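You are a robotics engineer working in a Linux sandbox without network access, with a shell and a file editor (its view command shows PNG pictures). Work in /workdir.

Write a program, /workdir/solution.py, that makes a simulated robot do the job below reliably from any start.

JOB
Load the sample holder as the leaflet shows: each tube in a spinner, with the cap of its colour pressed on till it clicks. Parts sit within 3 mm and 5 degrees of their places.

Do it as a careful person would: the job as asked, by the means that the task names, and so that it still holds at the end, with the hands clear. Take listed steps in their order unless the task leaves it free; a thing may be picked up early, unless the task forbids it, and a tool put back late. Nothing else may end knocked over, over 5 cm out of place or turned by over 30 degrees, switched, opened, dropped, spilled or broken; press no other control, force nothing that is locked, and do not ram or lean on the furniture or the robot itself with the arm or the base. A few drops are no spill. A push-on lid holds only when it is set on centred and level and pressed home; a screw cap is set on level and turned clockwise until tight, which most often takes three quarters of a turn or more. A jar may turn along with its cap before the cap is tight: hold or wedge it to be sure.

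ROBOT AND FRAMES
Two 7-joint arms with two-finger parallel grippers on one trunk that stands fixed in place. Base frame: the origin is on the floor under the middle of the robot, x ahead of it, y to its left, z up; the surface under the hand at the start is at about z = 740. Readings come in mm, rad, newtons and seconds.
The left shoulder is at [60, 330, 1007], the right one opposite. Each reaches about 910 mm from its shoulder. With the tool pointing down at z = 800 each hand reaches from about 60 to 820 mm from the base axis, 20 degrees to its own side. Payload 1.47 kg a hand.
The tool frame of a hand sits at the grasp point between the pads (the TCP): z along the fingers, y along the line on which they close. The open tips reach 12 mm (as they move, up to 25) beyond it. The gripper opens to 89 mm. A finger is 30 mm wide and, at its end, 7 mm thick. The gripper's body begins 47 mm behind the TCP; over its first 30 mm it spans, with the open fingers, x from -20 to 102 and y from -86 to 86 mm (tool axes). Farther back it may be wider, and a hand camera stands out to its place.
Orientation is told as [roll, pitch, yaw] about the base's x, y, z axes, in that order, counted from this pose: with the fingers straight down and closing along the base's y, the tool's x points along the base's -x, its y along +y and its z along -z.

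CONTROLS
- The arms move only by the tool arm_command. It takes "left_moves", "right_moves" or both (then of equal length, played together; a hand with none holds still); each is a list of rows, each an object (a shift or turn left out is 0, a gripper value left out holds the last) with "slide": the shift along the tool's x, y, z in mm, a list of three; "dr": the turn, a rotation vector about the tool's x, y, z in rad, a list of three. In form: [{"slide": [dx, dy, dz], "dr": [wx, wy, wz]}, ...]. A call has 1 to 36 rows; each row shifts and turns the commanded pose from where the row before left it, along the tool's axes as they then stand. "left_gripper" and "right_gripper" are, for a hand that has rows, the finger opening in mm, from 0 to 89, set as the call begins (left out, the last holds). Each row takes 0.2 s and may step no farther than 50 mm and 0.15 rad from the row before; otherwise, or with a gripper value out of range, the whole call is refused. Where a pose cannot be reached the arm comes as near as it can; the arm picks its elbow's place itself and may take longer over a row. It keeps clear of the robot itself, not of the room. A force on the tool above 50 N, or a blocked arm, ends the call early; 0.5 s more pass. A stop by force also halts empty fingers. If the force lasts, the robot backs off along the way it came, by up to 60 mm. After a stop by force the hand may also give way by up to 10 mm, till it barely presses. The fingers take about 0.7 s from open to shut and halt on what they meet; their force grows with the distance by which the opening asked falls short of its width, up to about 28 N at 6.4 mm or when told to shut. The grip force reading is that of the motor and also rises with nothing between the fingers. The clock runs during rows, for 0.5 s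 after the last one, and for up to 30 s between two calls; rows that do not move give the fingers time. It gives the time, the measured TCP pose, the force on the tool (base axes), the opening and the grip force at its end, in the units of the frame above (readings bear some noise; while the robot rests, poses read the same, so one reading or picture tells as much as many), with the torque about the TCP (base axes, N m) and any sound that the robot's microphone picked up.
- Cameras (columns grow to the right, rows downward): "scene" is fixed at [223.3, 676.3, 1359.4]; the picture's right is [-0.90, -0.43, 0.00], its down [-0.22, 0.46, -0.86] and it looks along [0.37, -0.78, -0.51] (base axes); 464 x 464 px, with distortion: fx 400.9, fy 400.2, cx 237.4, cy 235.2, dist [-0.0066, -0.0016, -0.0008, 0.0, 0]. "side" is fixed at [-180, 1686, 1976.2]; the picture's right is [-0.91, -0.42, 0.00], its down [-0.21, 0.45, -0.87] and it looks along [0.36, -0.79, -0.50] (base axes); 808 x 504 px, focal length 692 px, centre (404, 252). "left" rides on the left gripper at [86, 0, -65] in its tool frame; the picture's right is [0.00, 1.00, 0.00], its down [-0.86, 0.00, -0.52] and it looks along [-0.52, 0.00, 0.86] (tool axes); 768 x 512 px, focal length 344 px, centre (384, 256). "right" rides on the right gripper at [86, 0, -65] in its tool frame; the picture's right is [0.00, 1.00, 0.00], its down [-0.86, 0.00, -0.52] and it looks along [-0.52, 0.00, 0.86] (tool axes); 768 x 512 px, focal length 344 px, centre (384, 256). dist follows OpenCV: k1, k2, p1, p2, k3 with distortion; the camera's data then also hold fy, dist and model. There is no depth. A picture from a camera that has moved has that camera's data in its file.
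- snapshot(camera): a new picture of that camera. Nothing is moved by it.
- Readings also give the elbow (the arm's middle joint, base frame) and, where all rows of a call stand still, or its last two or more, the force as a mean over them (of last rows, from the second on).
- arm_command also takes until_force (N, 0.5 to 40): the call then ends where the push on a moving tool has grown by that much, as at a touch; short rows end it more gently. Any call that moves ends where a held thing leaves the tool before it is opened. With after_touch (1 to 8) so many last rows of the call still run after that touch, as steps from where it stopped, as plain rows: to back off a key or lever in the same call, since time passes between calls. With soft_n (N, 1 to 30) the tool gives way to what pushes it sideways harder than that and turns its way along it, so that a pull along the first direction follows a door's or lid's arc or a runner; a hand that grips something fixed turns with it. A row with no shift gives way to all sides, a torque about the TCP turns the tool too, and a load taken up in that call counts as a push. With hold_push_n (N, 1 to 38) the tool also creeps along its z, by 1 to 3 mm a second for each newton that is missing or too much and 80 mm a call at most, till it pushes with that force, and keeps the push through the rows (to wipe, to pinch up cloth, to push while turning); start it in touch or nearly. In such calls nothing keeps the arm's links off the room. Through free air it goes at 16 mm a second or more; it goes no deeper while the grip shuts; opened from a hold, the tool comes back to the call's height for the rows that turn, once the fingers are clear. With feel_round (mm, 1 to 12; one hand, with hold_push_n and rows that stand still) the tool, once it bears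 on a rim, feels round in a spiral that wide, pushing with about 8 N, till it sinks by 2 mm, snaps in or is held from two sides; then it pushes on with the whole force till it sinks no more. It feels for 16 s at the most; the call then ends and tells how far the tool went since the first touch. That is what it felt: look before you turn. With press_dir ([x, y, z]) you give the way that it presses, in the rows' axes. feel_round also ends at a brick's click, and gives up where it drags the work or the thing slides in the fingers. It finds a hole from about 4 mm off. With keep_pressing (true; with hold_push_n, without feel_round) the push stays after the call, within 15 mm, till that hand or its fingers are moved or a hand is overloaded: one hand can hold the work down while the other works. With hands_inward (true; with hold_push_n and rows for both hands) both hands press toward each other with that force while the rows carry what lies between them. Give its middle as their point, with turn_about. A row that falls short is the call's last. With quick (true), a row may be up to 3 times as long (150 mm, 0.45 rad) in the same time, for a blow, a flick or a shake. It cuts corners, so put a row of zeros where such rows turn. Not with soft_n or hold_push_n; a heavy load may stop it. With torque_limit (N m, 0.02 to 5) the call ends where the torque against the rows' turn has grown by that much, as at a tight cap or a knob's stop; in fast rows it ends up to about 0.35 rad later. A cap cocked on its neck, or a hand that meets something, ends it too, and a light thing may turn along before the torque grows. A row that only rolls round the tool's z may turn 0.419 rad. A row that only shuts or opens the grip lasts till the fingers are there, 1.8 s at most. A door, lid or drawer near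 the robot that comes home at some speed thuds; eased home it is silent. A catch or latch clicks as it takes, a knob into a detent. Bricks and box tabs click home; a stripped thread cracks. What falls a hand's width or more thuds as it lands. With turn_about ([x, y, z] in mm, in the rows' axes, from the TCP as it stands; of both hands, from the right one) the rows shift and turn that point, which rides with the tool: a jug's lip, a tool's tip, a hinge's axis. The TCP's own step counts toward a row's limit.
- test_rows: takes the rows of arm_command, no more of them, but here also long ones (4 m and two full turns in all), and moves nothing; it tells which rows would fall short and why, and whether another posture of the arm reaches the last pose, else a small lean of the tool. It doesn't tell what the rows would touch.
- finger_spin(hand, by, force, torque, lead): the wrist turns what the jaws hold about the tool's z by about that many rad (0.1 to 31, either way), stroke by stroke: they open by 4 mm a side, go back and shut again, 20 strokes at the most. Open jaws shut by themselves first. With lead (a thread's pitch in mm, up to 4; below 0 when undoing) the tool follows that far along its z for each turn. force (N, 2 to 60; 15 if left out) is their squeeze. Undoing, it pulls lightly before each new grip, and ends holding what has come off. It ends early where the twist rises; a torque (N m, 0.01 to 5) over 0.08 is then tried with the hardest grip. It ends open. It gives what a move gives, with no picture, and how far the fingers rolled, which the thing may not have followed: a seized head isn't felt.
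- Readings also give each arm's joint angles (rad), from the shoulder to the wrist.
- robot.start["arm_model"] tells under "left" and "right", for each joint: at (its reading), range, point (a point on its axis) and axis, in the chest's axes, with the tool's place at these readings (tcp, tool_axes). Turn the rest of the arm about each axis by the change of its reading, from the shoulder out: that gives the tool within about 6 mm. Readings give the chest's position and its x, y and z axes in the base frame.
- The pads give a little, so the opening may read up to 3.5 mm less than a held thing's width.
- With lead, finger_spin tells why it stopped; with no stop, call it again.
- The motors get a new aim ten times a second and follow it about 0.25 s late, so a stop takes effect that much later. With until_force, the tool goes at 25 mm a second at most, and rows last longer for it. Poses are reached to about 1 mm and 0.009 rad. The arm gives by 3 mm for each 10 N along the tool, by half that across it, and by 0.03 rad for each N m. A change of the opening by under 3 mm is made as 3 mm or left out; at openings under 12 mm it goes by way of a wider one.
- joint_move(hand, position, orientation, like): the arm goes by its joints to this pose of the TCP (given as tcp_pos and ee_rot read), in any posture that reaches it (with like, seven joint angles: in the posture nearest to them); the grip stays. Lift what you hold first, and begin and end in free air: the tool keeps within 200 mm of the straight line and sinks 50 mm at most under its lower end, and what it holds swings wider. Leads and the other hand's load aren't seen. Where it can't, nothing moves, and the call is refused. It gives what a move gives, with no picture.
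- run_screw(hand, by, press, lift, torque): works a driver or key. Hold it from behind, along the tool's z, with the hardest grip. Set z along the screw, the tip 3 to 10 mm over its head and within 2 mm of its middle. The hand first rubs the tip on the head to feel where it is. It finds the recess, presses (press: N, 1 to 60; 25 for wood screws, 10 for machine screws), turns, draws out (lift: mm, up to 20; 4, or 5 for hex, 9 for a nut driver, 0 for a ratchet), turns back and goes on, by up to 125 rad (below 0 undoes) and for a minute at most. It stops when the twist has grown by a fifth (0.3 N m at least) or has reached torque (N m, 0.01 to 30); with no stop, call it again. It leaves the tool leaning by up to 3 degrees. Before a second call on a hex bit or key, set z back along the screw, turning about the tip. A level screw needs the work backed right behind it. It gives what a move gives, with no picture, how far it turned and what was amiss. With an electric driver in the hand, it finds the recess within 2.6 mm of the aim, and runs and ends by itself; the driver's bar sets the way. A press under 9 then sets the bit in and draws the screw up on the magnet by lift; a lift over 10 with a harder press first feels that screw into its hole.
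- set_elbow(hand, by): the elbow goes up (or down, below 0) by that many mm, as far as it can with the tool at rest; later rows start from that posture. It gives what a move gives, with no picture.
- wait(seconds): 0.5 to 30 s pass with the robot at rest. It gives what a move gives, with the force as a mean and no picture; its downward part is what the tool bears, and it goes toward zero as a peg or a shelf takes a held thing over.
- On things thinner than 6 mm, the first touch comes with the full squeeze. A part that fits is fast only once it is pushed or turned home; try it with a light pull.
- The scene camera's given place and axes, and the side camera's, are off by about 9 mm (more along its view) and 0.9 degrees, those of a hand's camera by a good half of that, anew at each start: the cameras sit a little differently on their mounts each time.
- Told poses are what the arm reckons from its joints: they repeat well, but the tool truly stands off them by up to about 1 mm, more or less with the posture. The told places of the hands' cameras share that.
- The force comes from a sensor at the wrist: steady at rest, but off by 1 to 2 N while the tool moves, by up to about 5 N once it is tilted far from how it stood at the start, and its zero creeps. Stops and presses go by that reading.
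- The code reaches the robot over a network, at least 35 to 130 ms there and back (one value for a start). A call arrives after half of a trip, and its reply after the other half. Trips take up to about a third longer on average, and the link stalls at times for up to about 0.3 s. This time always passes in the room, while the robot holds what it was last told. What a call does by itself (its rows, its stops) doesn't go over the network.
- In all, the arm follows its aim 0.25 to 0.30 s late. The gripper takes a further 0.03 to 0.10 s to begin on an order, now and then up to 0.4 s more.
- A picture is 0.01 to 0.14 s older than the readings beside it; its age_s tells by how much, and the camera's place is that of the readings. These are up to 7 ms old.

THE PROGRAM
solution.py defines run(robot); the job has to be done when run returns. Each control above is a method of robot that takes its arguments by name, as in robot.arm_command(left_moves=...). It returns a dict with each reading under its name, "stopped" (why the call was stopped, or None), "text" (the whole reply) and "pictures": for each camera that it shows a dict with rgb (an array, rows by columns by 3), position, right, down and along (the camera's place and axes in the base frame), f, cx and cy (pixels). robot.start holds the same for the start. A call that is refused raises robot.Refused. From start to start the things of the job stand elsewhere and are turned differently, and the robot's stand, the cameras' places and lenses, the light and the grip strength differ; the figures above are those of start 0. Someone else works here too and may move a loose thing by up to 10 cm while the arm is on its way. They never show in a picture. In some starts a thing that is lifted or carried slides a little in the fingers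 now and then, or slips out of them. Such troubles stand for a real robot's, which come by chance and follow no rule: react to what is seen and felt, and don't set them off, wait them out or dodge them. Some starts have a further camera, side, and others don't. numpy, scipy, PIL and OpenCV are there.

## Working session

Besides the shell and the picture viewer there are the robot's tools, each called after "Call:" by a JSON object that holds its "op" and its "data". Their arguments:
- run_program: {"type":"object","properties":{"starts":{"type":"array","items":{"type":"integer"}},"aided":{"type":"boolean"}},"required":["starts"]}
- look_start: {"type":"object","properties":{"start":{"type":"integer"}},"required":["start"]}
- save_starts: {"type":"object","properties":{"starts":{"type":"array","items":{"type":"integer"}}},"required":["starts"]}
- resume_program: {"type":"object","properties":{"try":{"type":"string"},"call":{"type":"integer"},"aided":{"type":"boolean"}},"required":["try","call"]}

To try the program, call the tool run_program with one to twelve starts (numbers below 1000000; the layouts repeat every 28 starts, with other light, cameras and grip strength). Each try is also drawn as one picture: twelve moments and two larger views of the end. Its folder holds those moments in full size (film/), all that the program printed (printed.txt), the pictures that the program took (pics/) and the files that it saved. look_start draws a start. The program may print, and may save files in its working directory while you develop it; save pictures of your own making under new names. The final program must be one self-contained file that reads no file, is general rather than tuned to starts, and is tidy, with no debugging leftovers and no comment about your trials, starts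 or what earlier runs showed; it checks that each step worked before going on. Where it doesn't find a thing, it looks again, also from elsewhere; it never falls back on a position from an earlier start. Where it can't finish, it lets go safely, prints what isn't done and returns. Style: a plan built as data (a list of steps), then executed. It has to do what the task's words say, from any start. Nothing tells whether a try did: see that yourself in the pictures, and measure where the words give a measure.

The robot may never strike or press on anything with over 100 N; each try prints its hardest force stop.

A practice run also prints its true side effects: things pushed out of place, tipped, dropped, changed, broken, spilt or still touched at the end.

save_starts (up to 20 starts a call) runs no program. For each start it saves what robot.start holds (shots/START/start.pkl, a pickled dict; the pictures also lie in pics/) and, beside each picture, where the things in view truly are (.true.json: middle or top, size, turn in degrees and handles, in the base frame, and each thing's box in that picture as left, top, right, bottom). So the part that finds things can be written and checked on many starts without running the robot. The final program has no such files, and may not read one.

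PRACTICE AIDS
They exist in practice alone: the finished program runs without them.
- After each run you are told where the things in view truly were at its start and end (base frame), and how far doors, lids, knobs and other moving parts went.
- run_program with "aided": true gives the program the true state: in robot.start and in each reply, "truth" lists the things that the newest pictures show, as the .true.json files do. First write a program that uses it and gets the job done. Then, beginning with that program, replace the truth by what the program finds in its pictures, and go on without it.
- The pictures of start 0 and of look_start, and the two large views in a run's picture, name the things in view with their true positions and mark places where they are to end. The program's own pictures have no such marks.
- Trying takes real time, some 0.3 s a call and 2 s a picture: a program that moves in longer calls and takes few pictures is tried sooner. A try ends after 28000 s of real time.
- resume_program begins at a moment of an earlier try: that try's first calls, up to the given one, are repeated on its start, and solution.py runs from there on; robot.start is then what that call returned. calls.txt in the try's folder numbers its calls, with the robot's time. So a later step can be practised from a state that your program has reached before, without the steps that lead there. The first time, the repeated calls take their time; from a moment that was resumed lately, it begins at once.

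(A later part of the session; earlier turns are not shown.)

```bash
cd /workdir && cat src/00_head.py src/60_job.py
```

```text
"""Load the NMR sample holder as its leaflet shows: spinners first, then tubes, then caps.

Lengths are in mm and in the base frame unless a name or a comment says otherwise.
"""
import heapq
import itertools
from collections import Counter
from collections.abc import Callable
from dataclasses import dataclass, field, replace
from functools import partial

import cv2
import numpy as np
from scipy.ndimage import gaussian_filter1d, map_coordinates
from scipy.spatial.transform import Rotation

HANDS = ("left", "right")
KINDS = ("spinner", "tube", "cap")      # in the order in which they are loaded
SLOTS = range(4)
COLOURS = ("red", "yellow", "green", "blue")
UP = np.array([0.0, 0.0, 1.0])
TABLE_HEIGHT = 740.0        # as told; the holder's rings give the measured height
NEXT_STATION = 400.0        # the y beyond which the table belongs to another job
TOOL_DOWN = np.diag([-1.0, 1.0, -1.0])


class Setback(Exception):
    """A step did not work out; the message says what was seen or felt."""


class Refusal(Setback):
    """The robot would not make a move, and nothing has moved."""


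def unit(v):
    v = np.asarray(v, float)
    return v / np.maximum(np.linalg.norm(v, axis=-1, keepdims=True), 1e-9)


def turn(rotvec):
    return Rotation.from_rotvec(rotvec).as_matrix()


def turn_between(start, end):
    """Rotation vector, in base axes, that takes the orientation start to end."""
    return Rotation.from_matrix(end @ np.swapaxes(start, -1, -2)).as_rotvec()


def tool_axes(yaw, pitch):
    """Tool orientation with level jaws (degrees); a negative pitch swings the camera under the hand."""
    yaw, pitch = np.broadcast_arrays(yaw, pitch)
    angles = np.stack([np.zeros(yaw.shape), pitch, yaw], -1)
    return Rotation.from_euler("xyz", angles, degrees=True).as_matrix() @ TOOL_DOWN


def pitch_of(rot):
    return np.degrees(np.arctan2(rot[..., 2, 0], -rot[..., 2, 2]))


# The job

# Poses of the left hand from which the table is surveyed: x, y, height over the table, yaw, pitch.
VIEWS = ((430, 200, 300, 10, 0), (510, 70, 270, 0, -5), (570, 30, 290, 90, 0), (500, 200, 300, 180, 30),
         (640, 250, 300, 180, 32), (660, 50, 300, 180, 38), (580, 170, 290, 270, 0), (450, 220, 310, 150, 10))
LOW_VIEW = (400, 110, 230, -10, -30)    # sees under the holder's top
FULL_GAP = 88.8
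EASY, AWKWARD = 2.5, 7.0        # costs of a carry
TOUCH = 4.0                     # newtons
PRESSES = (16, 24, 32)
# Where an opening is felt for: ahead of the aim and across the jaws.
PROBES = ((0, 0), (-2, 0), (2, 0), (-1, 1.8), (-1, -1.8), (-4, 0), (1, 1.8), (1, -1.8), (4, 0), (-3, 1.8), (-3, -1.8))


class Job:
    """The actions of which the plan is made, and what they share."""

    def __init__(self, robot):
        self.planner = Planner(robot.start)
        self.arms = {hand: Arm(robot, hand, self.planner) for hand in HANDS}
        self.scene = None
        self.nearest_wall = robot.start["right_elbow"][1] - 120
        self.scene_holds = False    # nothing unexpected has happened since the last survey
        self.untouched = False      # no part has been handled since the last survey
        self.cleared = set()
        self.pressed = set()
        self.surveys = 0

    # Looking

    def tour(self, arm):
        """Pictures of the table from all sides; each later tour stands a little elsewhere, and also looks from lower."""
        side, kinematics, pictures = side_of(arm.hand), self.planner.kinematics[arm.hand], []
        offset = (0, -25, 15)[self.surveys % 3] * np.array([1, -1, 0])
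        arm.set_gap(FULL_GAP)
        for x, y, height, yaw, pitch in (LOW_VIEW, *VIEWS) if self.surveys else VIEWS:
            pos, rot = np.array([x, side * y, TABLE_HEIGHT + height]) + offset, tool_axes(side * yaw, pitch)
            arm.swing(pos, rot, kinematics.tucked(pos, rot))
            pictures.append(arm.look())
        parked = self.planner.parked[arm.hand]
        arm.swing(parked.pos, parked.rot, parked.posture)
        return pictures

    def first_scene(self, pictures):
        """Calibrates both cameras and finds what does not move: the table, the holder and the wall."""
        mounts, holder = calibrate(pictures, TABLE_HEIGHT)
        for hand, arm in self.arms.items():
            own = [picture for picture in pictures if picture.hand == hand]
            arm.mount, arm.gains = mounts[hand], colour_gains(own)
            for picture in own:
                picture.correct(arm.mount, arm.gains)
        if abs(holder.origin[2] - TABLE_HEIGHT) < 2:
            holder.origin[2] = TABLE_HEIGHT
        table = holder.origin[2]
        return Scene(table, holder, wall=find_wall(pictures, table) or self.nearest_wall)

    def survey(self):
        """Looks over the table with both hands and builds the scene anew from the pictures."""
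        self.park(but=None if self.scene else "right")
        pictures = self.tour(self.arms["right"]) + self.tour(self.arms["left"])
        self.surveys += 1
        scene = self.scene = self.scene or self.first_scene(pictures)
        scene.board = find_plate(pictures, scene.table, BOARD_HALF) or scene.board
        scene.rack = find_plate(pictures, scene.table, RACK_HALF) or scene.rack
        if not scene.order:
            scene.leaflet = find_leaflet(pictures, scene.table)
            scene.order = scene.leaflet and read_leaflet(pictures, scene.leaflet)
            if not scene.order:
                raise Setback("the leaflet could not be read")
        read_parts(scene, pictures)
        self.scene_holds = self.untouched = True

    def park(self, but=None):
        """Draws the hands back to where they are out of each other's way."""
        for hand, arm in self.arms.items():
            parked = self.planner.parked[hand]
            if hand != but and self.scene:
                arm.travel(parked, self.scene)
            elif hand != but:
                arm.swing(parked.pos, parked.rot, parked.posture)

    # Taking and leaving a part

    def take(self, part, carry):
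        """Checks from above that the part is still there, and grips it."""
        arm, scene, pick = self.arms[carry.hand], self.scene, carry.pick
        self.park(but=carry.hand)
        arm.set_gap(carry.width + Planner.PLAY)
        arm.travel(pick, scene)
        picture = arm.look()
        seen, match = settle(part, [picture], scene.solids(without=[part]))
        shift = (seen.middle - part.middle) * [1, 1, 0]
        if match < 0.2 or np.linalg.norm(shift) > 5:
            raise Setback(f"the {part} is no longer where it was")
        for other in scene.loose:
            is_near = np.linalg.norm(other.middle - part.middle) < 170
            if is_near and has_gone(other, picture, scene.solids(without=[other])):
                raise Setback(f"the {other} is no longer where it was")
        self.untouched = False
        goal = pick.pos + shift
        arm.move(goal + pick.lift - arm.pos)
        arm.way_out, arm.origin = goal + pick.lift, carry
        self.planner.tried.append(pick)
        if arm.feel(goal - arm.pos, TOUCH):
            if np.linalg.norm(goal - arm.pos) > 4:
                raise Setback(f"the fingers met something on the way to the {part}")
            arm.move(1.5 * UP)
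        arm.set_gap(0)
        if abs(arm.gap - carry.width + 0.5) > 2.5:
            raise Setback(f"the fingers shut to {arm.gap:.0f} mm, not on the {part}")
        scene.loose.remove(part)
        seen, _ = gripped_part(seen, arm.look(), scene.solids())
        arm.held, arm.origin = aligned(seen, arm.pos, arm.rot), replace(carry, place=pick, result=seen)
        return arm

    @staticmethod
    def regard(arm):
        """Looks at the held part, which may have slid on the way. Returns the picture."""
        picture = arm.look()
        part, _ = held_part(arm.carried, picture)
        arm.held = aligned(part, arm.pos, arm.rot)
        return picture

    def set_down(self, arm, carry):
        """Leaves the held part as the carry's result."""
        arm.travel(carry.place, self.scene)
        arm.way_out, goal = arm.pos, carry.result
        if goal.kind == "tube" and goal.tilt < 20:
            self.regard(arm)
            self.present(arm, goal.at(SOCKET_DEPTH))
            if not self.enter(arm, goal.at(SOCKET_DEPTH)):
                raise Setback(f"the {goal} did not go back into its socket")
        way = goal.middle - arm.carried.middle
        if not arm.feel(way - 15 * unit(way), TOUCH):
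            arm.feel(15 * unit(way), TOUCH, step=1.5)
        result = arm.carried
        if np.linalg.norm(result.middle - goal.middle) > 18:
            raise Setback(f"something is in the way of setting the {goal} down")
        arm.let_go(carry.width + Planner.PLAY)
        return result

    def stage(self, part, carry):
        """Moves a part to the free table and sees how it came to rest."""
        arm = self.take(part, carry)
        arm.back_out()
        expected = self.set_down(arm, carry).at_rest(self.scene.table)
        picture, screens = arm.look(), self.scene.solids()
        seen, match = settle(expected, [picture], screens, reach=8)
        if match < 0.6:
            raise Setback(f"the {part} is not seen as it was set down")
        standing_cap = part.kind == "cap" and abs(seen.axis[2]) > 0.7
        self.scene.loose.append(right_way_up(seen, [picture], screens) if standing_cap else seen)

    def draw_out(self, drag):
        """Bears lightly on a part with the shut fingers and draws it along; it then has to be found anew."""
        arm, touch = self.arms[drag.hand], drag.touch
        self.park(but=drag.hand)
        arm.set_gap(0)
        arm.travel(touch, self.scene)
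        self.scene_holds = False
        arm.way_out = arm.pos
        if arm.feel(touch.pos - arm.pos, TOUCH) or arm.feel(-20 * UP, TOUCH, step=1.5):
            arm.play(arm.rows(drag.shift, 2), hold_push_n=3, press_dir=(-UP @ arm.rot).tolist())
            arm.way_out = arm.way_out + drag.shift
        arm.move(5 * UP)
        arm.back_out()

    # Putting a part into its slot

    def aim(self, arm, slot):
        """The middle of the opening that takes the held part in this slot, as the hand's camera sees it."""
        scene, kind = self.scene, arm.held.kind
        picture = self.regard(arm)
        if kind == "spinner":
            return ring_middle(picture, scene.holder, slot, scene.solids() + arm.carried.solids())
        below = KINDS[KINDS.index(kind) - 1]
        screens = scene.solids(without=[scene.loaded[below, slot]]) + arm.carried.solids()
        base, _ = fit_part(scene.home(below, slot), [picture], [1.5, 1.5, 0.1, 0.4, 0.4, 0.4], screens, reach=3)
        return base.at(base.length)

    @staticmethod
    def present(arm, mouth):
        """Brings the held part upright to just over the opening."""
        rotvec = np.cross(arm.carried.axis, UP)
        if np.linalg.norm(rotvec) > 0.008:
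            arm.move(mouth + 12 * UP - arm.carried.moved(0, turn(rotvec), arm.pos).foot, rotvec)
        arm.steer(mouth + 4 * UP)

    @staticmethod
    def enter(arm, mouth):
        """Lowers the held part into the opening; where it meets the rim, it tries again a little aside."""
        ahead, across = unit(np.cross(arm.rot[:, 1], UP)), arm.rot[:, 1]
        for along, aside in PROBES:
            if along or aside:
                arm.move(5 * UP)
                arm.steer(mouth + 4 * UP + along * ahead + aside * across)
            touched = arm.feel((mouth[2] - 9 - arm.carried.foot[2]) * UP, TOUCH, step=1.5)
            if touched and arm.held.kind == "spinner":
                arm.search_hole(8)
            if arm.carried.foot[2] < mouth[2] - 5:
                return True
        return False

    def sink(self, arm, home):
        """Lowers a spinner or tube that has entered until it rests."""
        def height():
            return arm.carried.foot[2] - home.foot[2]

        touched = height() > 6 and arm.feel((5 - height()) * UP, TOUCH + 1)
        if not touched:
            arm.feel((-5 - height()) * UP, TOUCH, step=1.5)
        if height() > 3:
            arm.search_hole(8)
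        if home.kind == "tube" and height() > 30:
            raise Setback(f"the {home} does not go down into its spinner")

    def click(self, arm):
        """Presses down, harder each time. Returns whether the cap snapped, or else bore the hardest press."""
        snaps, borne = arm.snaps, False
        for force in PRESSES:
            borne = arm.feel(-(1.5 * force + 8) * UP, force, step=1.5)
            if arm.snaps > snaps:
                return True
        return borne

    def seat(self, arm, slot, snaps):
        """Takes the held part the rest of its way, centres it over the slot, lets go and looks at it."""
        scene, part = self.scene, arm.held
        home = scene.home(part.kind, slot)
        if part.kind != "cap":
            self.sink(arm, home)
        elif arm.snaps > snaps or slot in self.pressed or self.click(arm):
            self.pressed.add(slot)
        if part.kind != "spinner":
            arm.steer(arm.carried.foot + (home.at(home.length) - arm.carried.at(home.length)) * [1, 1, 0] + 0.5 * UP)
        arm.way_out = arm.pos + Planner.HOVER * UP
        arm.let_go(2 * part.radius + Planner.PLAY)
        arm.set_gap(50)
        seated = seated_part(scene, part.kind, slot, [arm.look()])
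        if not seated or np.linalg.norm(seated.middle - home.middle) > 4.5:
            raise Setback(f"the {part} is not seen at its place in slot {slot + 1}")
        scene.loaded[part.kind, slot] = home

    def insert(self, part, slot, carry):
        """Brings a loose part to its slot and seats it."""
        self.pressed.discard(slot)
        arm = self.take(part, carry)
        arm.back_out()
        arm.travel(carry.place, self.scene)
        arm.way_out, snaps = arm.pos, arm.snaps
        mouth = self.aim(arm, slot)
        self.present(arm, mouth)
        if not self.enter(arm, mouth):
            raise Setback(f"the {part} did not go into slot {slot + 1}")
        self.seat(arm, slot, snaps)

    def reseat(self, slot):
        """Grips the topmost part in the slot once more, to press it home and set it straight."""
        scene = self.scene
        stack = [scene.loaded[kind, slot] for kind in KINDS if (kind, slot) in scene.loaded]
        part = stack[-1]
        carry = self.planner.regrip(part, scene, scene.solids(without=stack))
        if not carry:
            raise Setback(f"the {part} in slot {slot + 1} cannot be reached")
        scene.loose.append(scene.loaded.pop((part.kind, slot)))
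        arm = self.take(part, carry)
        try:
            self.seat(arm, slot, arm.snaps)
        finally:
            arm.held = None

    def is_home(self, kind, slot):
        part = self.scene and self.scene.loaded.get((kind, slot))
        return bool(part and np.linalg.norm(part.middle - self.scene.home(kind, slot).middle) < 2.4 and part.tilt < 4
                    and (kind != "cap" or slot in self.pressed))

    # The actions and goals of the steps

    def load(self, kind):
        """Loads the part of this kind that is easiest to get at; where there is none, makes one so."""
        scene, options = self.scene, []
        for slot in SLOTS:
            if (kind, slot) in scene.loaded and not self.is_home(kind, slot):
                return self.reseat(slot)
        parts = sorted((part for part in scene.loose if part.kind == kind), key=lambda part: part.foot[0])
        for part in parts:
            slot = scene.slot_for(part)
            if carry := self.planner.loading(part, scene.home(kind, slot), scene, scene.solids(without=[part])):
                options.append((carry.cost, part, slot, carry))
                if carry.cost < EASY:
                    break
        if options:
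            return self.insert(*min(options, key=lambda option: option[0])[1:])
        if self.make_room(parts, np.inf):
            return None
        if drag := next(filter(None, (self.planner.dragging(part, scene) for part in parts if part.foot[2] < 1e9)), None):
            return self.draw_out(drag)
        raise Setback(f"no {kind} that the hands can reach is in view")

    def make_room(self, parts, limit):
        """Moves one of these parts to the free table, or first one that stands in its way. Returns whether it did."""
        def easiest(candidates, most):
            carries = [(part, self.planner.staging(part, self.scene)) for part in candidates]
            return min(((part, carry) for part, carry in carries if carry and carry.cost < most),
                       key=lambda entry: entry[1].cost, default=None)

        choice = easiest(parts, limit)
        if not choice or choice[1].cost > AWKWARD:
            neighbours = [other for other in self.scene.loose if other.kind != "tube" and other not in parts
                          and any(np.hypot(*(other.middle - part.middle)[:2]) < 70 for part in parts)]
            choice = easiest(neighbours, AWKWARD) or choice
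        if choice:
            self.stage(*choice)
        return bool(choice)

    def is_hemmed_in(self, part):
        """Whether the part will be hard to load once the holder is as full as it will then be."""
        scene, slot = self.scene, self.scene.slot_for(part)
        homes = [scene.home(kind, other) for kind in KINDS[:KINDS.index(part.kind) + 1] for other in SLOTS
                 if (kind, other) != (part.kind, slot)]
        solids = scene.fixtures() + [solid for home in homes for solid in home.solids()]
        carry = self.planner.loading(part, scene.home(part.kind, slot), scene, solids)
        return not carry or carry.cost > AWKWARD

    def bring_out(self, kind):
        """Before parts of this kind fill the holder, moves one part that they would make hard to reach."""
        later = ("spinner", "cap") if kind == "spinner" else ("cap",)
        hemmed = [part for part in self.scene.loose if part.kind in later and self.is_hemmed_in(part)]
        if not self.make_room(hemmed, 2 * AWKWARD if kind == "spinner" else np.inf):
            self.cleared.add(kind)

    def is_parked(self):
        return all(np.linalg.norm(arm.pos - self.planner.parked[hand].pos) < 30 for hand, arm in self.arms.items())

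    def hands_are_free(self):
        return all(not arm.held and arm.way_out is None for arm in self.arms.values())

    def free_hands(self):
        """Backs out from between the things and puts back what is held, or else down where it is."""
        for arm in self.arms.values():
            if not arm.held and arm.way_out is not None:
                arm.set_gap(arm.origin.width + Planner.PLAY)
            arm.back_out()
            if arm.held and arm.origin.result:
                origin, arm.origin = arm.origin, replace(arm.origin, result=None)
                self.set_down(arm, origin)
            elif arm.held:
                arm.way_out = arm.pos
                for _ in range(4):
                    if arm.feel(-100 * UP, TOUCH):
                        break
                arm.let_go(arm.origin.width + Planner.PLAY)


# The plan

@dataclass(frozen=True)
class Step:
    """The action is repeated, up to tries times, for as long as the goal is not met."""

    title: str
    action: Callable
    goal: Callable
    tries: int


def build_plan(job):
    """The steps in their order. The first two are taken up again after any setback."""
    def has_loaded(kind, count):
        return sum(job.is_home(kind, slot) for slot in SLOTS) >= count

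    plan = [Step("free the hands", job.free_hands, job.hands_are_free, 30),
            Step("find the holder, the leaflet and the parts", job.survey, lambda: job.scene_holds, 25)]
    for kind in KINDS:
        if kind != "cap":
            plan.append(Step(f"bring out what the {kind}s would hem in", partial(job.bring_out, kind),
                             partial(job.cleared.__contains__, kind), 12))
        for count in range(1, len(SLOTS) + 1):
            plan.append(Step(f"load {kind} {count} of {len(SLOTS)}", partial(job.load, kind),
                             partial(has_loaded, kind, count), 10))
    return plan + [Step("check the loaded holder", job.survey, lambda: job.untouched, 4)]


def execute(plan, job):
    """Works at the first step whose goal is not met, until there is none or it has used up its tries."""
    tries = Counter()
    while (step := next((step for step in plan if not step.goal()), None)) and tries[step] < step.tries:
        tries[step] += 1
        try:
            step.action()
        except Setback as setback:
            print(f"{step.title}: {setback}")
            job.scene_holds = False


def run(robot):
    job = Job(robot)
    plan = build_plan(job)
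    execute(plan, job)
    execute([plan[0], Step("draw the hands back", job.park, job.is_parked, 3)], job)
    undone = [step.title for step in plan if not step.goal()]
    print("not done: " + "; ".join(undone) if undone else "done: the holder is loaded")
```

```bash
cd /workdir && cat src/50_arms.py src/40_plan.py
```

```text
# Moving an arm

class Arm:
    """One arm with its gripper and its camera."""

    STRIDE = np.array([0.9, 0.9, 0.9, 0.9, 0.9, 0.9, 2.0])      # the most that one joint move turns each joint

    def __init__(self, robot, hand, planner):
        self.robot, self.hand, self.planner = robot, hand, planner
        self.mount, self.gains = np.zeros(6), np.ones(3)
        self.held = None            # the part between the fingers, in the tool frame
        self.origin = None          # the carry that would put it back
        self.way_out = None         # where the hand goes first when it has to leave
        self.snaps = 0
        self.note(robot.start)

    def note(self, reply):
        """Takes this arm's readings from a reply."""
        self.pos = np.array(reply[f"{self.hand}_tcp_pos"], float)
        self.rot = Rotation.from_euler("xyz", reply[f"{self.hand}_ee_rot"]).as_matrix() @ TOOL_DOWN
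        self.posture = np.array(reply[f"{self.hand}_joint angles"], float)
        self.gap = reply[f"{self.hand}_finger_gap"]
        self.force = np.array(reply[f"{self.hand}_ft_force"], float)
        self.snaps += any(sound in str(reply.get("heard")) for sound in ("snap", "click"))

    @property
    def carried(self):
        """The held part in the base frame."""
        return self.held.moved(self.pos, self.rot)

    def call(self, control, **arguments):
        """Runs a control and notices a lost part. Returns why the call was stopped, if it was."""
        try:
            reply = control(**arguments)
        except self.robot.Refused as refusal:
            raise Refusal(f"a move of the {self.hand} arm was refused: {refusal}") from refusal
        self.note(reply)
        if self.held and self.gap < 2 * BODIES[self.held.kind][0][0] - 4:
            lost, self.held = self.held, None
            raise Setback(f"the {lost} slipped out of the fingers")
        return reply["stopped"]

    def play(self, rows, **options):
        return self.call(self.robot.arm_command, **{f"{self.hand}_moves": rows}, **options)

    def rows(self, shift, step, rotvec=np.zeros(3)):
        """Rows for a straight, even shift and turn, both given in base axes."""
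        count = int(np.clip(np.ceil(max(np.linalg.norm(shift) / step, np.linalg.norm(rotvec) / 0.1)), 1, 36))
        axes = [turn(rotvec * k / count) @ self.rot for k in range(count)]
        return [{"slide": (shift @ rot / count).tolist(), "dr": (rotvec @ rot / count).tolist()} for rot in axes]

    def move(self, shift, rotvec=np.zeros(3)):
        """A straight move through free air."""
        if stopped := self.play(self.rows(shift, 20, rotvec)):
            raise Setback(stopped)

    def feel(self, shift, force, step=4.0):
        """A straight move that ends at a touch. Returns whether there was one."""
        return bool(self.play(self.rows(shift, step), until_force=force))

    def search_hole(self, force):
        """Presses down and circles until what is held sinks into its hole."""
        self.play(15 * [{}], hold_push_n=force, feel_round=3, press_dir=(-UP @ self.rot).tolist())

    def set_gap(self, gap):
        self.play(5 * [{}], **{f"{self.hand}_gripper": float(gap)})

    def swing(self, pos, rot, posture):
        """A move by the joints to the pose, in the given posture."""
        angles = Rotation.from_matrix(rot @ TOOL_DOWN).as_euler("xyz")
        if stopped := self.call(self.robot.joint_move, hand=self.hand, position=np.asarray(pos, float).tolist(),
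                                orientation=angles.tolist(), like=posture.tolist()):
            raise Setback(stopped)

    def trace(self, posture):
        """Takes the tool by rows along the path on which the joints would move evenly to the posture."""
        pos, rot, _, _ = self.planner.kinematics[self.hand].forward(np.linspace(self.posture, posture, 30))
        rows = [{"slide": (shift @ axes).tolist(), "dr": (rotvec @ axes).tolist()}
                for shift, rotvec, axes in zip(np.diff(pos, axis=0), turn_between(rot[:-1], rot[1:]), rot)]
        if stopped := self.play(rows):
            raise Setback(stopped)

    def travel(self, stop, scene):
        """Goes round what the scene holds to the pose that hovers over the stop."""
        if np.abs(stop.posture - self.posture).max() < 0.03:
            return
        solids = scene.solids() + self.planner.surroundings(scene, self.hand)
        route = partial(self.planner.route, self.hand, self.posture, stop.posture, hand_spheres(self.gap, self.held))
        corners = next(filter(None, (route(solids, berth) for berth in Planner.BERTHS)), None)
        if not corners:
            raise Setback(f"there is no clear path for the {self.hand} arm")
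        postures = np.vstack([np.linspace(a, b, int(np.abs((b - a) / self.STRIDE).max()) + 2)[1:]
                              for a, b in itertools.pairwise(corners)])
        positions, rots, _, _ = self.planner.kinematics[self.hand].forward(postures)
        positions[-1], rots[-1] = stop.pos + stop.lift, stop.rot
        for pos, rot, posture in zip(positions, rots, postures):
            try:
                self.swing(pos, rot, posture)
            except Refusal:
                self.trace(posture)
                self.move(pos - self.pos, turn_between(self.rot, rot))

    def steer(self, foot):
        """Brings the held part's foot to this point, making up for the play in the joints."""
        self.move(foot - self.carried.foot)
        for _ in range(3):
            error = foot - self.carried.foot
            if np.hypot(*error[:2]) < 0.35:
                break
            self.move(0.7 * error * [1, 1, 0])

    def let_go(self, gap):
        self.held = None
        self.set_gap(gap)
        self.back_out()

    def back_out(self):
        if self.way_out is not None:
            target, self.way_out = self.way_out, None
            self.move(target - self.pos)

    def look(self):
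        """A picture of the hand's camera. Since it lags behind the readings, the arm first comes to rest."""
        self.call(self.robot.wait, seconds=0.5)
        shot = self.robot.snapshot(camera=self.hand)["pictures"][self.hand]
        picture = Picture(shot, self.hand, self.pos, self.rot, self.gap)
        picture.correct(self.mount, self.gains)
        return picture


# Choosing grips and paths

BATCH = 100     # poses that are tested against the solids at a time


def side_of(hand):
    return 1 if hand == "left" else -1


def carried_spheres(held):
    """Spheres that fill a part."""
    rows = []
    for radius, low, high in BODIES[held.kind]:
        heights = np.linspace(low + 0.8 * radius, high - 0.8 * radius, int((high - low) / radius) + 1)
        rows += [(*held.at(height), radius) for height in heights]
    return np.array(rows)


def hand_spheres(gap, held=None):
    """Fingers, palm with some room to spare, and the held part, in the tool frame."""
    return np.vstack([finger_spheres(gap), PALM_SPHERES + [0, 0, 0, 5]] + ([carried_spheres(held)] if held else []))


def placed(spheres, pos, rot):
    """Centres [pose, sphere] and radii of tool-frame spheres at the poses."""
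    return pos[:, None] + spheres[:, :3] @ np.swapaxes(rot, 1, 2), spheres[:, 3]


def arm_spheres(kinematics, postures):
    """Centres [posture, sphere] and radii that fill the arm from the shoulder to the wrist."""
    _, tool, points, axes = kinematics.forward(postures)
    outward = np.sign(kinematics.shoulder[1])
    elbow, wrist = points[:, 3], points[:, 5]
    bulge = elbow + 85 * outward * axes[:, 3]
    centres = [(points[:, 1] + elbow) / 2, elbow, bulge, 0.7 * bulge + 0.3 * wrist, 0.35 * bulge + 0.65 * wrist,
               wrist + 35 * axes[:, 5], wrist - 35 * axes[:, 5], points[:, 6] - 60 * tool[:, :, 2],
               points[:, 6] - 110 * tool[:, :, 2]]
    return np.stack(centres, 1), np.array([65, 62, 58, 60, 60, 62, 62, 58, 58.0])


def clearances(centres, radii, solids, far=25.0):
    """Room [pose, solid] between the spheres and each solid, counted up to far."""
    room = np.full((len(centres), len(solids)), far)
    middles = np.array([solid.centre for solid in solids])[:, None]
    sizes = np.array([np.abs(solid.axes) @ solid.half for solid in solids])[:, None] + radii[:, None] + far
    for first in range(0, len(centres), BATCH):
        batch = centres[first:first + BATCH]
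        close = ((batch.min(0) < middles + sizes) & (batch.max(0) > middles - sizes)).all(2)
        for column in np.flatnonzero(close.any(1)):
            distances = solids[column].distance(batch[:, close[column]]) - radii[close[column]]
            room[first:first + BATCH, column] = distances.min(1, initial=far)
    return room


def crowding(room):
    """The cost of coming that close to things; infinite for a collision."""
    cost = (np.maximum(0, 9 - room) / 6) ** 2 + 3 * np.maximum(0, 1.5 - room)
    return np.where(room.min(-1) > -1, cost.sum(-1), np.inf)


def aligned(part, pos, rot):
    """The part as seen from the tool frame."""
    return replace(part, foot=(part.foot - pos) @ rot, axis=part.axis @ rot)


@dataclass
class Stop:
    """A tool pose at which the fingers shut or open, and the hovering pose from which it is reached."""

    pos: np.ndarray
    rot: np.ndarray
    lift: np.ndarray
    posture: np.ndarray


@dataclass
class Carry:
    """One hand's way of taking a part and leaving it as result."""

    cost: float
    hand: str
    width: float
    pick: Stop
    place: Stop
    result: Part


@dataclass
class Drag:
    """One hand's way of setting its shut fingers on a part and drawing it along by shift."""

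    cost: float
    hand: str
    touch: Stop
    shift: np.ndarray


class Planner:
    """Chooses grips and paths that keep hand, arm and held part clear of what the scene holds."""

    PLAY = 8.0                  # by which the fingers open wider than the part
    YAWS = np.arange(-180, 180, 15)
    PITCHES = (-45, -35, -25, -15, 0, 15, 25, 35, 45, 55)
    OFFSETS = (0, -5, 5, -9, 9)     # of the part from the middle of the pads
    RISES = (0, 4, 7, 8.5)      # a shallow grip with the pads' corners gets a part out of a nook
    LOADING_PITCHES = (-46, 1)  # at which the hand's camera sees past the held part
    FOOT_IN_VIEW = -39          # below this pitch the camera does not see how a held tube has swung
    CAP_TURN = 70               # a cap that is turned this far tips over by itself
    PAD_HEIGHT = {"spinner": 31.0, "tube": 155.0, "cap": 2.0}
    GRIP_POINT = {"spinner": 41.0, "tube": 164.0, "cap": 7.5}
    HOVER = 60.0
    DRAG = 45.0
    BERTHS = (22.0, 12.0, 5.0)  # the narrower ones serve where a path must be found

    def __init__(self, start):
        self.kinematics = {hand: Kinematics(start, hand) for hand in HANDS}
        self.tried = []         # the picks so far; a part that is still there is better taken another way
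        self.parked = {}
        for hand, kinematics in self.kinematics.items():
            pos, rot = np.array([300, 330 * side_of(hand), TABLE_HEIGHT + 320]), tool_axes(30 * side_of(hand), 0)
            self.parked[hand] = Stop(pos, rot, np.zeros(3), kinematics.tucked(pos, rot))

    def surroundings(self, scene, hand):
        """Table, right wall, trunk, the neighbouring station and the other arm where it waits."""
        room = Fixture(scene.table * UP, np.eye(3))
        other = HANDS[1 - HANDS.index(hand)]
        waiting = self.parked[other]
        centres, radii = arm_spheres(self.kinematics[other], waiting.posture)
        return [room.box([150, -2000, -500], [2000, 2000, 0]),
                room.box([-900, scene.wall - 500, -900], [2000, scene.wall, 2000]),
                room.box([-300, -170, -900], [130, 170, 2000]),
                room.box([450, NEXT_STATION, 0], [2000, 2000, 130]),
                room.box([800, NEXT_STATION, 0], [2000, 2000, 300]),
                Solid(waiting.pos + 100 * UP, np.eye(3), np.full(3, 130.0), True),
                *(Solid(centre, np.eye(3), np.full(3, size + 20), True) for centre, size in zip(centres[0], radii))]

    def grips(self, part, firm):
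        """Tool poses around the part with their cost, for each width; a firm grip is one that can load it."""
        rises = (0,) if firm else self.RISES
        if abs(part.axis[2]) > 0.9:
            low = part.foot[2] + self.PAD_HEIGHT[part.kind] if part.axis[2] > 0 else part.at(part.length)[2] + 2
            ways = [(2 * part.radius, self.YAWS, part.at(self.GRIP_POINT[part.kind]), low, 0.0)]
        else:
            heading = np.degrees(np.arctan2(part.axis[1], part.axis[0]))
            point = part.at(self.GRIP_POINT[part.kind])
            low = point[2] - min(part.radius - 1.5, 8)
            ways = [(2 * part.radius, heading + np.array([0, 180]), point, low, 0.0)]
            if part.kind != "tube":
                ways.append((part.length, heading + np.array([90, 270]), part.middle, low, 2.0))
            elif not firm:
                ways = [(2 * part.radius, heading + np.array([0, 180]), point, point[2] - 3.5, 0.0)
                        for point in part.at(np.array([55.0, 90.0, 130.0]))]
        for width, yaws, point, low, cost in ways:
            yaw, pitch, offset, rise = np.array(list(itertools.product(yaws, self.PITCHES, self.OFFSETS, rises))).T
            rot, tip = tool_axes(yaw, pitch), finger_tip(width)
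            pos = point - (rot @ np.stack([offset, 0 * offset, 0 * offset + tip - 15], -1)[..., None])[..., 0]
            pos[:, 2] = low + rise - tip * rot[:, 2, 2] + 15 * np.abs(rot[:, 2, 0])
            bite = self.bite(part, pos, rot, tip)
            keep = bite >= 4
            cost = (cost + np.abs(offset) / 9 + rise / 8 + np.abs(pitch + 12) / 50
                    + np.maximum(0, min(18, 0.7 * part.length) - bite) / 4)
            yield width, pos[keep], rot[keep], cost[keep]

    @staticmethod
    def bite(part, pos, rot, tip):
        """Over what length the pads bear on the part's thickest section."""
        line = (part.at(np.arange(BODIES[part.kind][-1][1] + 0.5, part.length)) - pos[:, None]) @ rot
        return ((np.abs(line[..., 0]) < 15) & (line[..., 2] < tip) & (line[..., 2] > tip - 40)).sum(1)

    def hand_cost(self, pos, rot, lift, gap, solids):
        """The cost of moving the open hand in a straight line between each pose and its hovering pose."""
        spheres = hand_spheres(gap)
        room = clearances(*placed(spheres, pos, rot), solids)
        for share in (1, 0.2, 0.45, 0.7):
            free = room.min(1) > -1
            raised = placed(spheres, (pos + share * lift)[free], rot[free])
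            room[free] = np.minimum(room[free], clearances(*raised, solids))
        return crowding(room)

    def arm_cost(self, hand, pos, rot, lift, solids):
        """The cost of the best posture for each hovering pose from which the arm gets down to the pose."""
        kinematics = self.kinematics[hand]
        upper, usable = kinematics.solve(pos + lift, rot)
        poses = np.nonzero(usable)[0]
        lower, reached = kinematics.follow(upper[usable], pos[poses], rot[poses])
        ends = (upper[usable], lower)
        room = np.minimum(*(clearances(*arm_spheres(kinematics, postures), solids) for postures in ends))
        effort = np.maximum(*map(kinematics.strain, ends)) + 0.3 * crowding(room)
        cost = np.full(usable.shape, np.inf)
        cost[usable] = np.where(reached & kinematics.usable(lower) & (room.min(1) > 0), effort, np.inf)
        return cost.min(1), upper[np.arange(len(pos)), cost.argmin(1)]

    def stops(self, hand, width, pos, rot, lift, cost, scene, solids):
        """The reachable ones of these poses with their whole cost, the cheapest first."""
        around, keep = self.surroundings(scene, hand), np.isfinite(cost)
        keep[keep] = np.isfinite(self.hand_cost(pos[keep], rot[keep], lift[keep], width + self.PLAY, around))
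        if not keep.any():
            return []
        pos, rot, lift = pos[keep], rot[keep], lift[keep]
        strain, postures = self.arm_cost(hand, pos, rot, lift, solids + around)
        cost = cost[keep] + strain
        return [(cost[i], Stop(pos[i], rot[i], lift[i], postures[i])) for i in np.argsort(cost) if np.isfinite(cost[i])]

    def picks(self, part, scene, solids, firm=True):
        """For each hand and width, the ways to take the part and lift it out from between its neighbours."""
        spheres = carried_spheres(part)
        resting = clearances(spheres[None, :, :3], spheres[:, 3], solids)
        for width, pos, rot, cost in self.grips(part, firm):
            lift = np.tile(self.HOVER * UP, (len(pos), 1))
            if resting.min() > -4 and part.kind != "tube":
                lift = np.vstack([lift, self.HOVER * unit(0.3 * UP - rot[:, :, 2])])
                pos, rot, cost = np.vstack([pos, pos]), np.vstack([rot, rot]), np.concatenate([cost, cost + 0.2])
            for share in (0.1, 0.3, 0.6, 1):
                room = clearances(spheres[:, :3] + share * lift[:, None], spheres[:, 3], solids)
                cost = cost + np.maximum(0, np.minimum(resting, 3) - room).sum(1) / 2
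            for pick in self.tried:
                turned = np.linalg.norm(turn_between(pick.rot, rot), axis=1)
                cost = cost + 4 * np.maximum(0, 1 - turned - np.linalg.norm(pos - pick.pos, axis=1) / 30)
            cost = cost + self.hand_cost(pos, rot, lift, width + self.PLAY, solids)
            pitch = np.round(pitch_of(rot))
            rank = np.zeros(len(cost))
            for value in np.unique(pitch):
                rank[pitch == value] = cost[pitch == value].argsort().argsort()
            cost[rank > 70] = np.inf
            for hand in HANDS:
                yield hand, width, self.stops(hand, width, pos, rot, lift, cost, scene, solids)

    def places(self, hand, width, part, pick, result, lift, scene, solids):
        """The ways to leave the part, gripped as in pick, as result turned to any heading, with their cost."""
        spins = level_frame(np.radians(self.YAWS)[:, None])
        across = pick.rot[:, 1]
        tipping = turn(np.arctan2(np.cross(part.axis, result.axis) @ across, part.axis @ result.axis) * across)
        rot = spins @ tipping @ pick.rot
        pos = result.middle + spins @ tipping @ (pick.pos - part.middle)
        lift = np.tile(lift * UP, (len(pos), 1))
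        cost = self.hand_cost(pos, rot, lift, width + self.PLAY, solids)
        if abs(result.axis[2]) < 0.7:
            cost += 2 * np.abs((spins @ result.axis)[:, 0] - 0.3)      # lying crosswise, it is easy to turn
            spheres = carried_spheres(result.moved(-result.middle))
            cost += crowding(clearances(*placed(spheres, result.middle[None], spins), solids) - 15)
        stops = self.stops(hand, width, pos, rot, lift, cost, scene, solids)
        return sorted(((cost + 0.2 * np.linalg.norm(stop.posture - pick.posture), stop) for cost, stop in stops),
                      key=lambda entry: entry[0])

    def is_passable(self, part, carry, scene, solids):
        """Whether there is a path to the part, and on with it to its place."""
        hand, pick = carry.hand, carry.pick
        solids = solids + self.surroundings(scene, hand)
        legs = ((self.parked[hand], pick, hand_spheres(carry.width + self.PLAY)),
                (pick, carry.place, hand_spheres(carry.width, aligned(part, pick.pos, pick.rot))))
        return all(self.route(hand, start.posture, goal.posture, spheres, solids) for start, goal, spheres in legs)

    def best_carry(self, part, scene, solids, outcomes, firm=True):
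        """The cheapest carry; outcomes(hand, pick) lists what a pick can lead to, as (cost, result, lift)."""
        options = [(cost + extra, hand, width, pick, result, lift)
                   for hand, width, picks in self.picks(part, scene, solids, firm)
                   for cost, pick in picks for extra, result, lift in outcomes(hand, pick)]
        best, tried = None, Counter()
        for cost, hand, width, pick, result, lift in sorted(options, key=lambda option: option[0]):
            if best and cost >= best.cost:
                break
            sort = (hand, width, round(pitch_of(pick.rot)), round(result.tilt / 10), *np.round(result.middle[:2]))
            tried[sort] += 1
            if tried[sort] > 2:
                continue
            for more, place in self.places(hand, width, part, pick, result, lift, scene, solids)[:2]:
                left = aligned(part, pick.pos, pick.rot).moved(place.pos, place.rot)
                carry = Carry(cost + more, hand, width, pick, place, left)
                if (not best or carry.cost < best.cost) and self.is_passable(part, carry, scene, solids):
                    best = carry
        return best

    def loading(self, part, home, scene, solids):
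        """How to bring the part straight to its home, or None."""
        lift = max(MOUTH_HEIGHT[part.kind] - HOME_HEIGHT[part.kind] + LOOK_HEIGHT, 45)
        lowest, highest = self.LOADING_PITCHES

        def outcomes(_hand, pick):
            ahead, across, along = part.axis @ pick.rot
            pitch = np.degrees(np.arctan2(ahead, -along))
            blind = part.kind == "tube" and pitch < self.FOOT_IN_VIEW
            suits = abs(across) < 0.15 and lowest < pitch < highest and not (blind and part.tilt > 20)
            return [(3.0 * blind, home, lift)] if suits else []

        return self.best_carry(part, scene, solids, outcomes) if part.tilt < 20 or part.kind == "tube" else None

    def regrip(self, part, scene, solids):
        """How to grip a part that stays in its slot, or None."""
        carries = [Carry(cost, hand, width, pick, pick, part) for hand, width, picks in self.picks(part, scene, solids)
                   for cost, pick in picks if pick.lift[2] > self.HOVER - 1]
        return min(carries, key=lambda carry: carry.cost, default=None)

    def free_spot(self, hand, scene):
        """Where there is most room on the table in front of this hand."""
        grid = table_grid(scene.table, 15, (400, -300), (560, 300)).reshape(-1, 3)
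        room = clearances(grid[:, None] + 10 * UP, np.zeros(1), scene.solids(), far=90).min(1)
        return grid[np.argmax(room - 0.2 * np.linalg.norm(grid[:, :2] - [440, 70 * side_of(hand)], axis=1))]

    def staging(self, part, scene):
        """How to set the part down on the free table, nearer to upright if that can be done, or None."""
        if part.kind == "tube" and part.tilt < 60:
            return None
        spots = {hand: self.free_spot(hand, scene) for hand in HANDS}

        def outcomes(hand, pick):
            across = pick.rot[:, 1]
            swing = np.radians(self.CAP_TURN if part.kind == "cap" else 90)
            options = []
            for angle in (0,) if part.kind == "tube" else (0, -swing, swing):
                tipping = turn(angle * across)
                axis, rot = tipping @ part.axis, tipping @ pick.rot
                if angle and (axis[2] < part.axis[2] + 0.4 or abs(pitch_of(rot)) > 62):
                    continue
                result = replace(part, foot=spots[hand] - part.length / 2 * axis, axis=axis)
                foot = min(solid.centre[2] - solid.half[2] * abs(axis[2]) - solid.half[0] * np.hypot(*axis[:2])
                           for solid in result.solids())
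                pad = (result.middle + tipping @ (pick.pos - part.middle) + 25 * rot[:, 2])[2] - 15 * abs(rot[2, 0])
                fall = max(0, foot - pad + 1.5)
                if fall < 9:
                    idle = 6 * (part.tilt > 20 and not angle)
                    options.append((idle + fall / 3, result.moved((scene.table - foot + fall) * UP), self.HOVER))
            return options

        return self.best_carry(part, scene, scene.solids(without=[part]), outcomes, firm=False)

    def dragging(self, part, scene):
        """How to draw a part that cannot be gripped toward more room, or None."""
        solids, spheres = scene.solids(without=[part]), carried_spheres(part)
        shifts = self.DRAG * level_frame(np.radians(self.YAWS[::2])[:, None])[..., 0]
        rooms = [clearances(spheres[:, :3] + share * shifts[:, None], spheres[:, 3], solids, far=40)
                 for share in (0, 0.3, 0.6, 1)]
        is_free = (np.min(rooms, axis=0) > np.minimum(rooms[0], 0) - 2).all(1)
        gains = np.where(is_free, (rooms[-1] - rooms[0]).sum(1), 0)
        yaw, pitch, index = np.array(list(itertools.product(self.YAWS, self.PITCHES, range(len(spheres))))).T
        rot, tops = tool_axes(yaw, pitch), spheres[index, :3] + (spheres[index, 3:] + 2) * UP
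        pos = tops - finger_tip(0) * rot[:, :, 2] + 15 * np.sign(pitch)[:, None] * rot[:, :, 0]
        lift = -self.HOVER * rot[:, :, 2]
        cost = self.hand_cost(pos, rot, lift, 0, solids) + np.linalg.norm(tops - part.middle, axis=1) / 15
        pos, rot, lift, cost = (values[np.argsort(cost)[:BATCH]] for values in (pos, rot, lift, cost))
        drags = []
        for shift, gain in zip(shifts[gains > 10], gains[gains > 10]):
            whole = cost - gain / 10 + self.hand_cost(pos + shift, rot, lift, 0, solids)
            whole += self.hand_cost(pos, rot, np.tile(shift, (len(pos), 1)), 0, solids)
            drags += [Drag(total, hand, touch, shift) for hand in HANDS
                      for total, touch in self.stops(hand, 0, pos, rot, lift, whole, scene, solids)[:1]]
        return min(drags, key=lambda drag: drag.cost, default=None)

    def route(self, hand, start, goal, spheres, solids, berth=BERTHS[0]):
        """Postures from start to goal between which the joints can move evenly without touching anything, or None.

        The hand gives things this berth, less near the two ends of the way.
        """
        kinematics = self.kinematics[hand]

        def room_at(postures):
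            pos, rot, _, _ = kinematics.forward(postures)
            return pos, np.minimum(clearances(*placed(spheres, pos, rot), solids).min(1),
                                   clearances(*arm_spheres(kinematics, postures), solids).min(1) + 25)

        def are_clear(postures):
            pos, room = room_at(postures)
            needed = (end_room - 3 + berth * np.linalg.norm(pos[:, None] - end_pos, axis=2) / 150).min(1)
            return room > np.minimum(needed, berth)

        def is_free(a, b):
            count = int(np.abs((b - a) * [1, 1, 1, 1, 0.5, 0.5, 0.25]).max() / 0.02) + 3
            return are_clear(np.linspace(a, b, count)).all()

        end_pos, end_room = room_at(np.array([start, goal]))
        if is_free(start, goal):
            return [start, goal]
        detours = np.vstack([self.detours(hand, start), self.detours(hand, goal)])
        nodes = np.vstack([start, goal, detours[are_clear(detours)]])
        excess = np.maximum(0, kinematics.forward(nodes)[0][:, 2] - end_pos[:, 2].max())
        queue, done = [(0.0, 0.0, [0])], set()
        while queue:
            _, cost, path = heapq.heappop(queue)
            if path[-1] in done or (len(path) > 1 and not is_free(nodes[path[-2]], nodes[path[-1]])):
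                continue
            if path[-1] == 1:
                return list(nodes[path])
            done.add(path[-1])
            for index in set(range(len(nodes))) - done:
                so_far = cost + np.linalg.norm(nodes[index] - nodes[path[-1]]) + 0.15 + excess[index] / 300
                heapq.heappush(queue, (so_far + np.linalg.norm(goal - nodes[index]), so_far, path + [index]))
        return None

    def detours(self, hand, posture):
        """Postures in which the tool is raised and drawn back, or leans outward to get higher at full reach."""
        kinematics = self.kinematics[hand]
        (pos,), (rot,), _, _ = kinematics.forward(posture)
        back = unit(np.append(np.array([330, 200 * side_of(hand)]) - pos[:2], 0))
        ways = [(up, pull, 0) for up in (0, 30, 70, 120, 190) for pull in (0, 20, 70, 170)][1:]
        ways += [(up, 0, lean) for up in (70, 120, 190) for lean in (0.15, 0.35)]
        up, pull, lean = np.array(ways).T[..., None]
        postures, reached = kinematics.follow(np.tile(posture, (len(ways), 1)), pos + up * UP + pull * back,
                                              turn(lean * np.cross(UP, back)) @ rot, keep_twist=True, rounds=14)
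        return postures[reached & kinematics.usable(postures, spare=0.03)]
```

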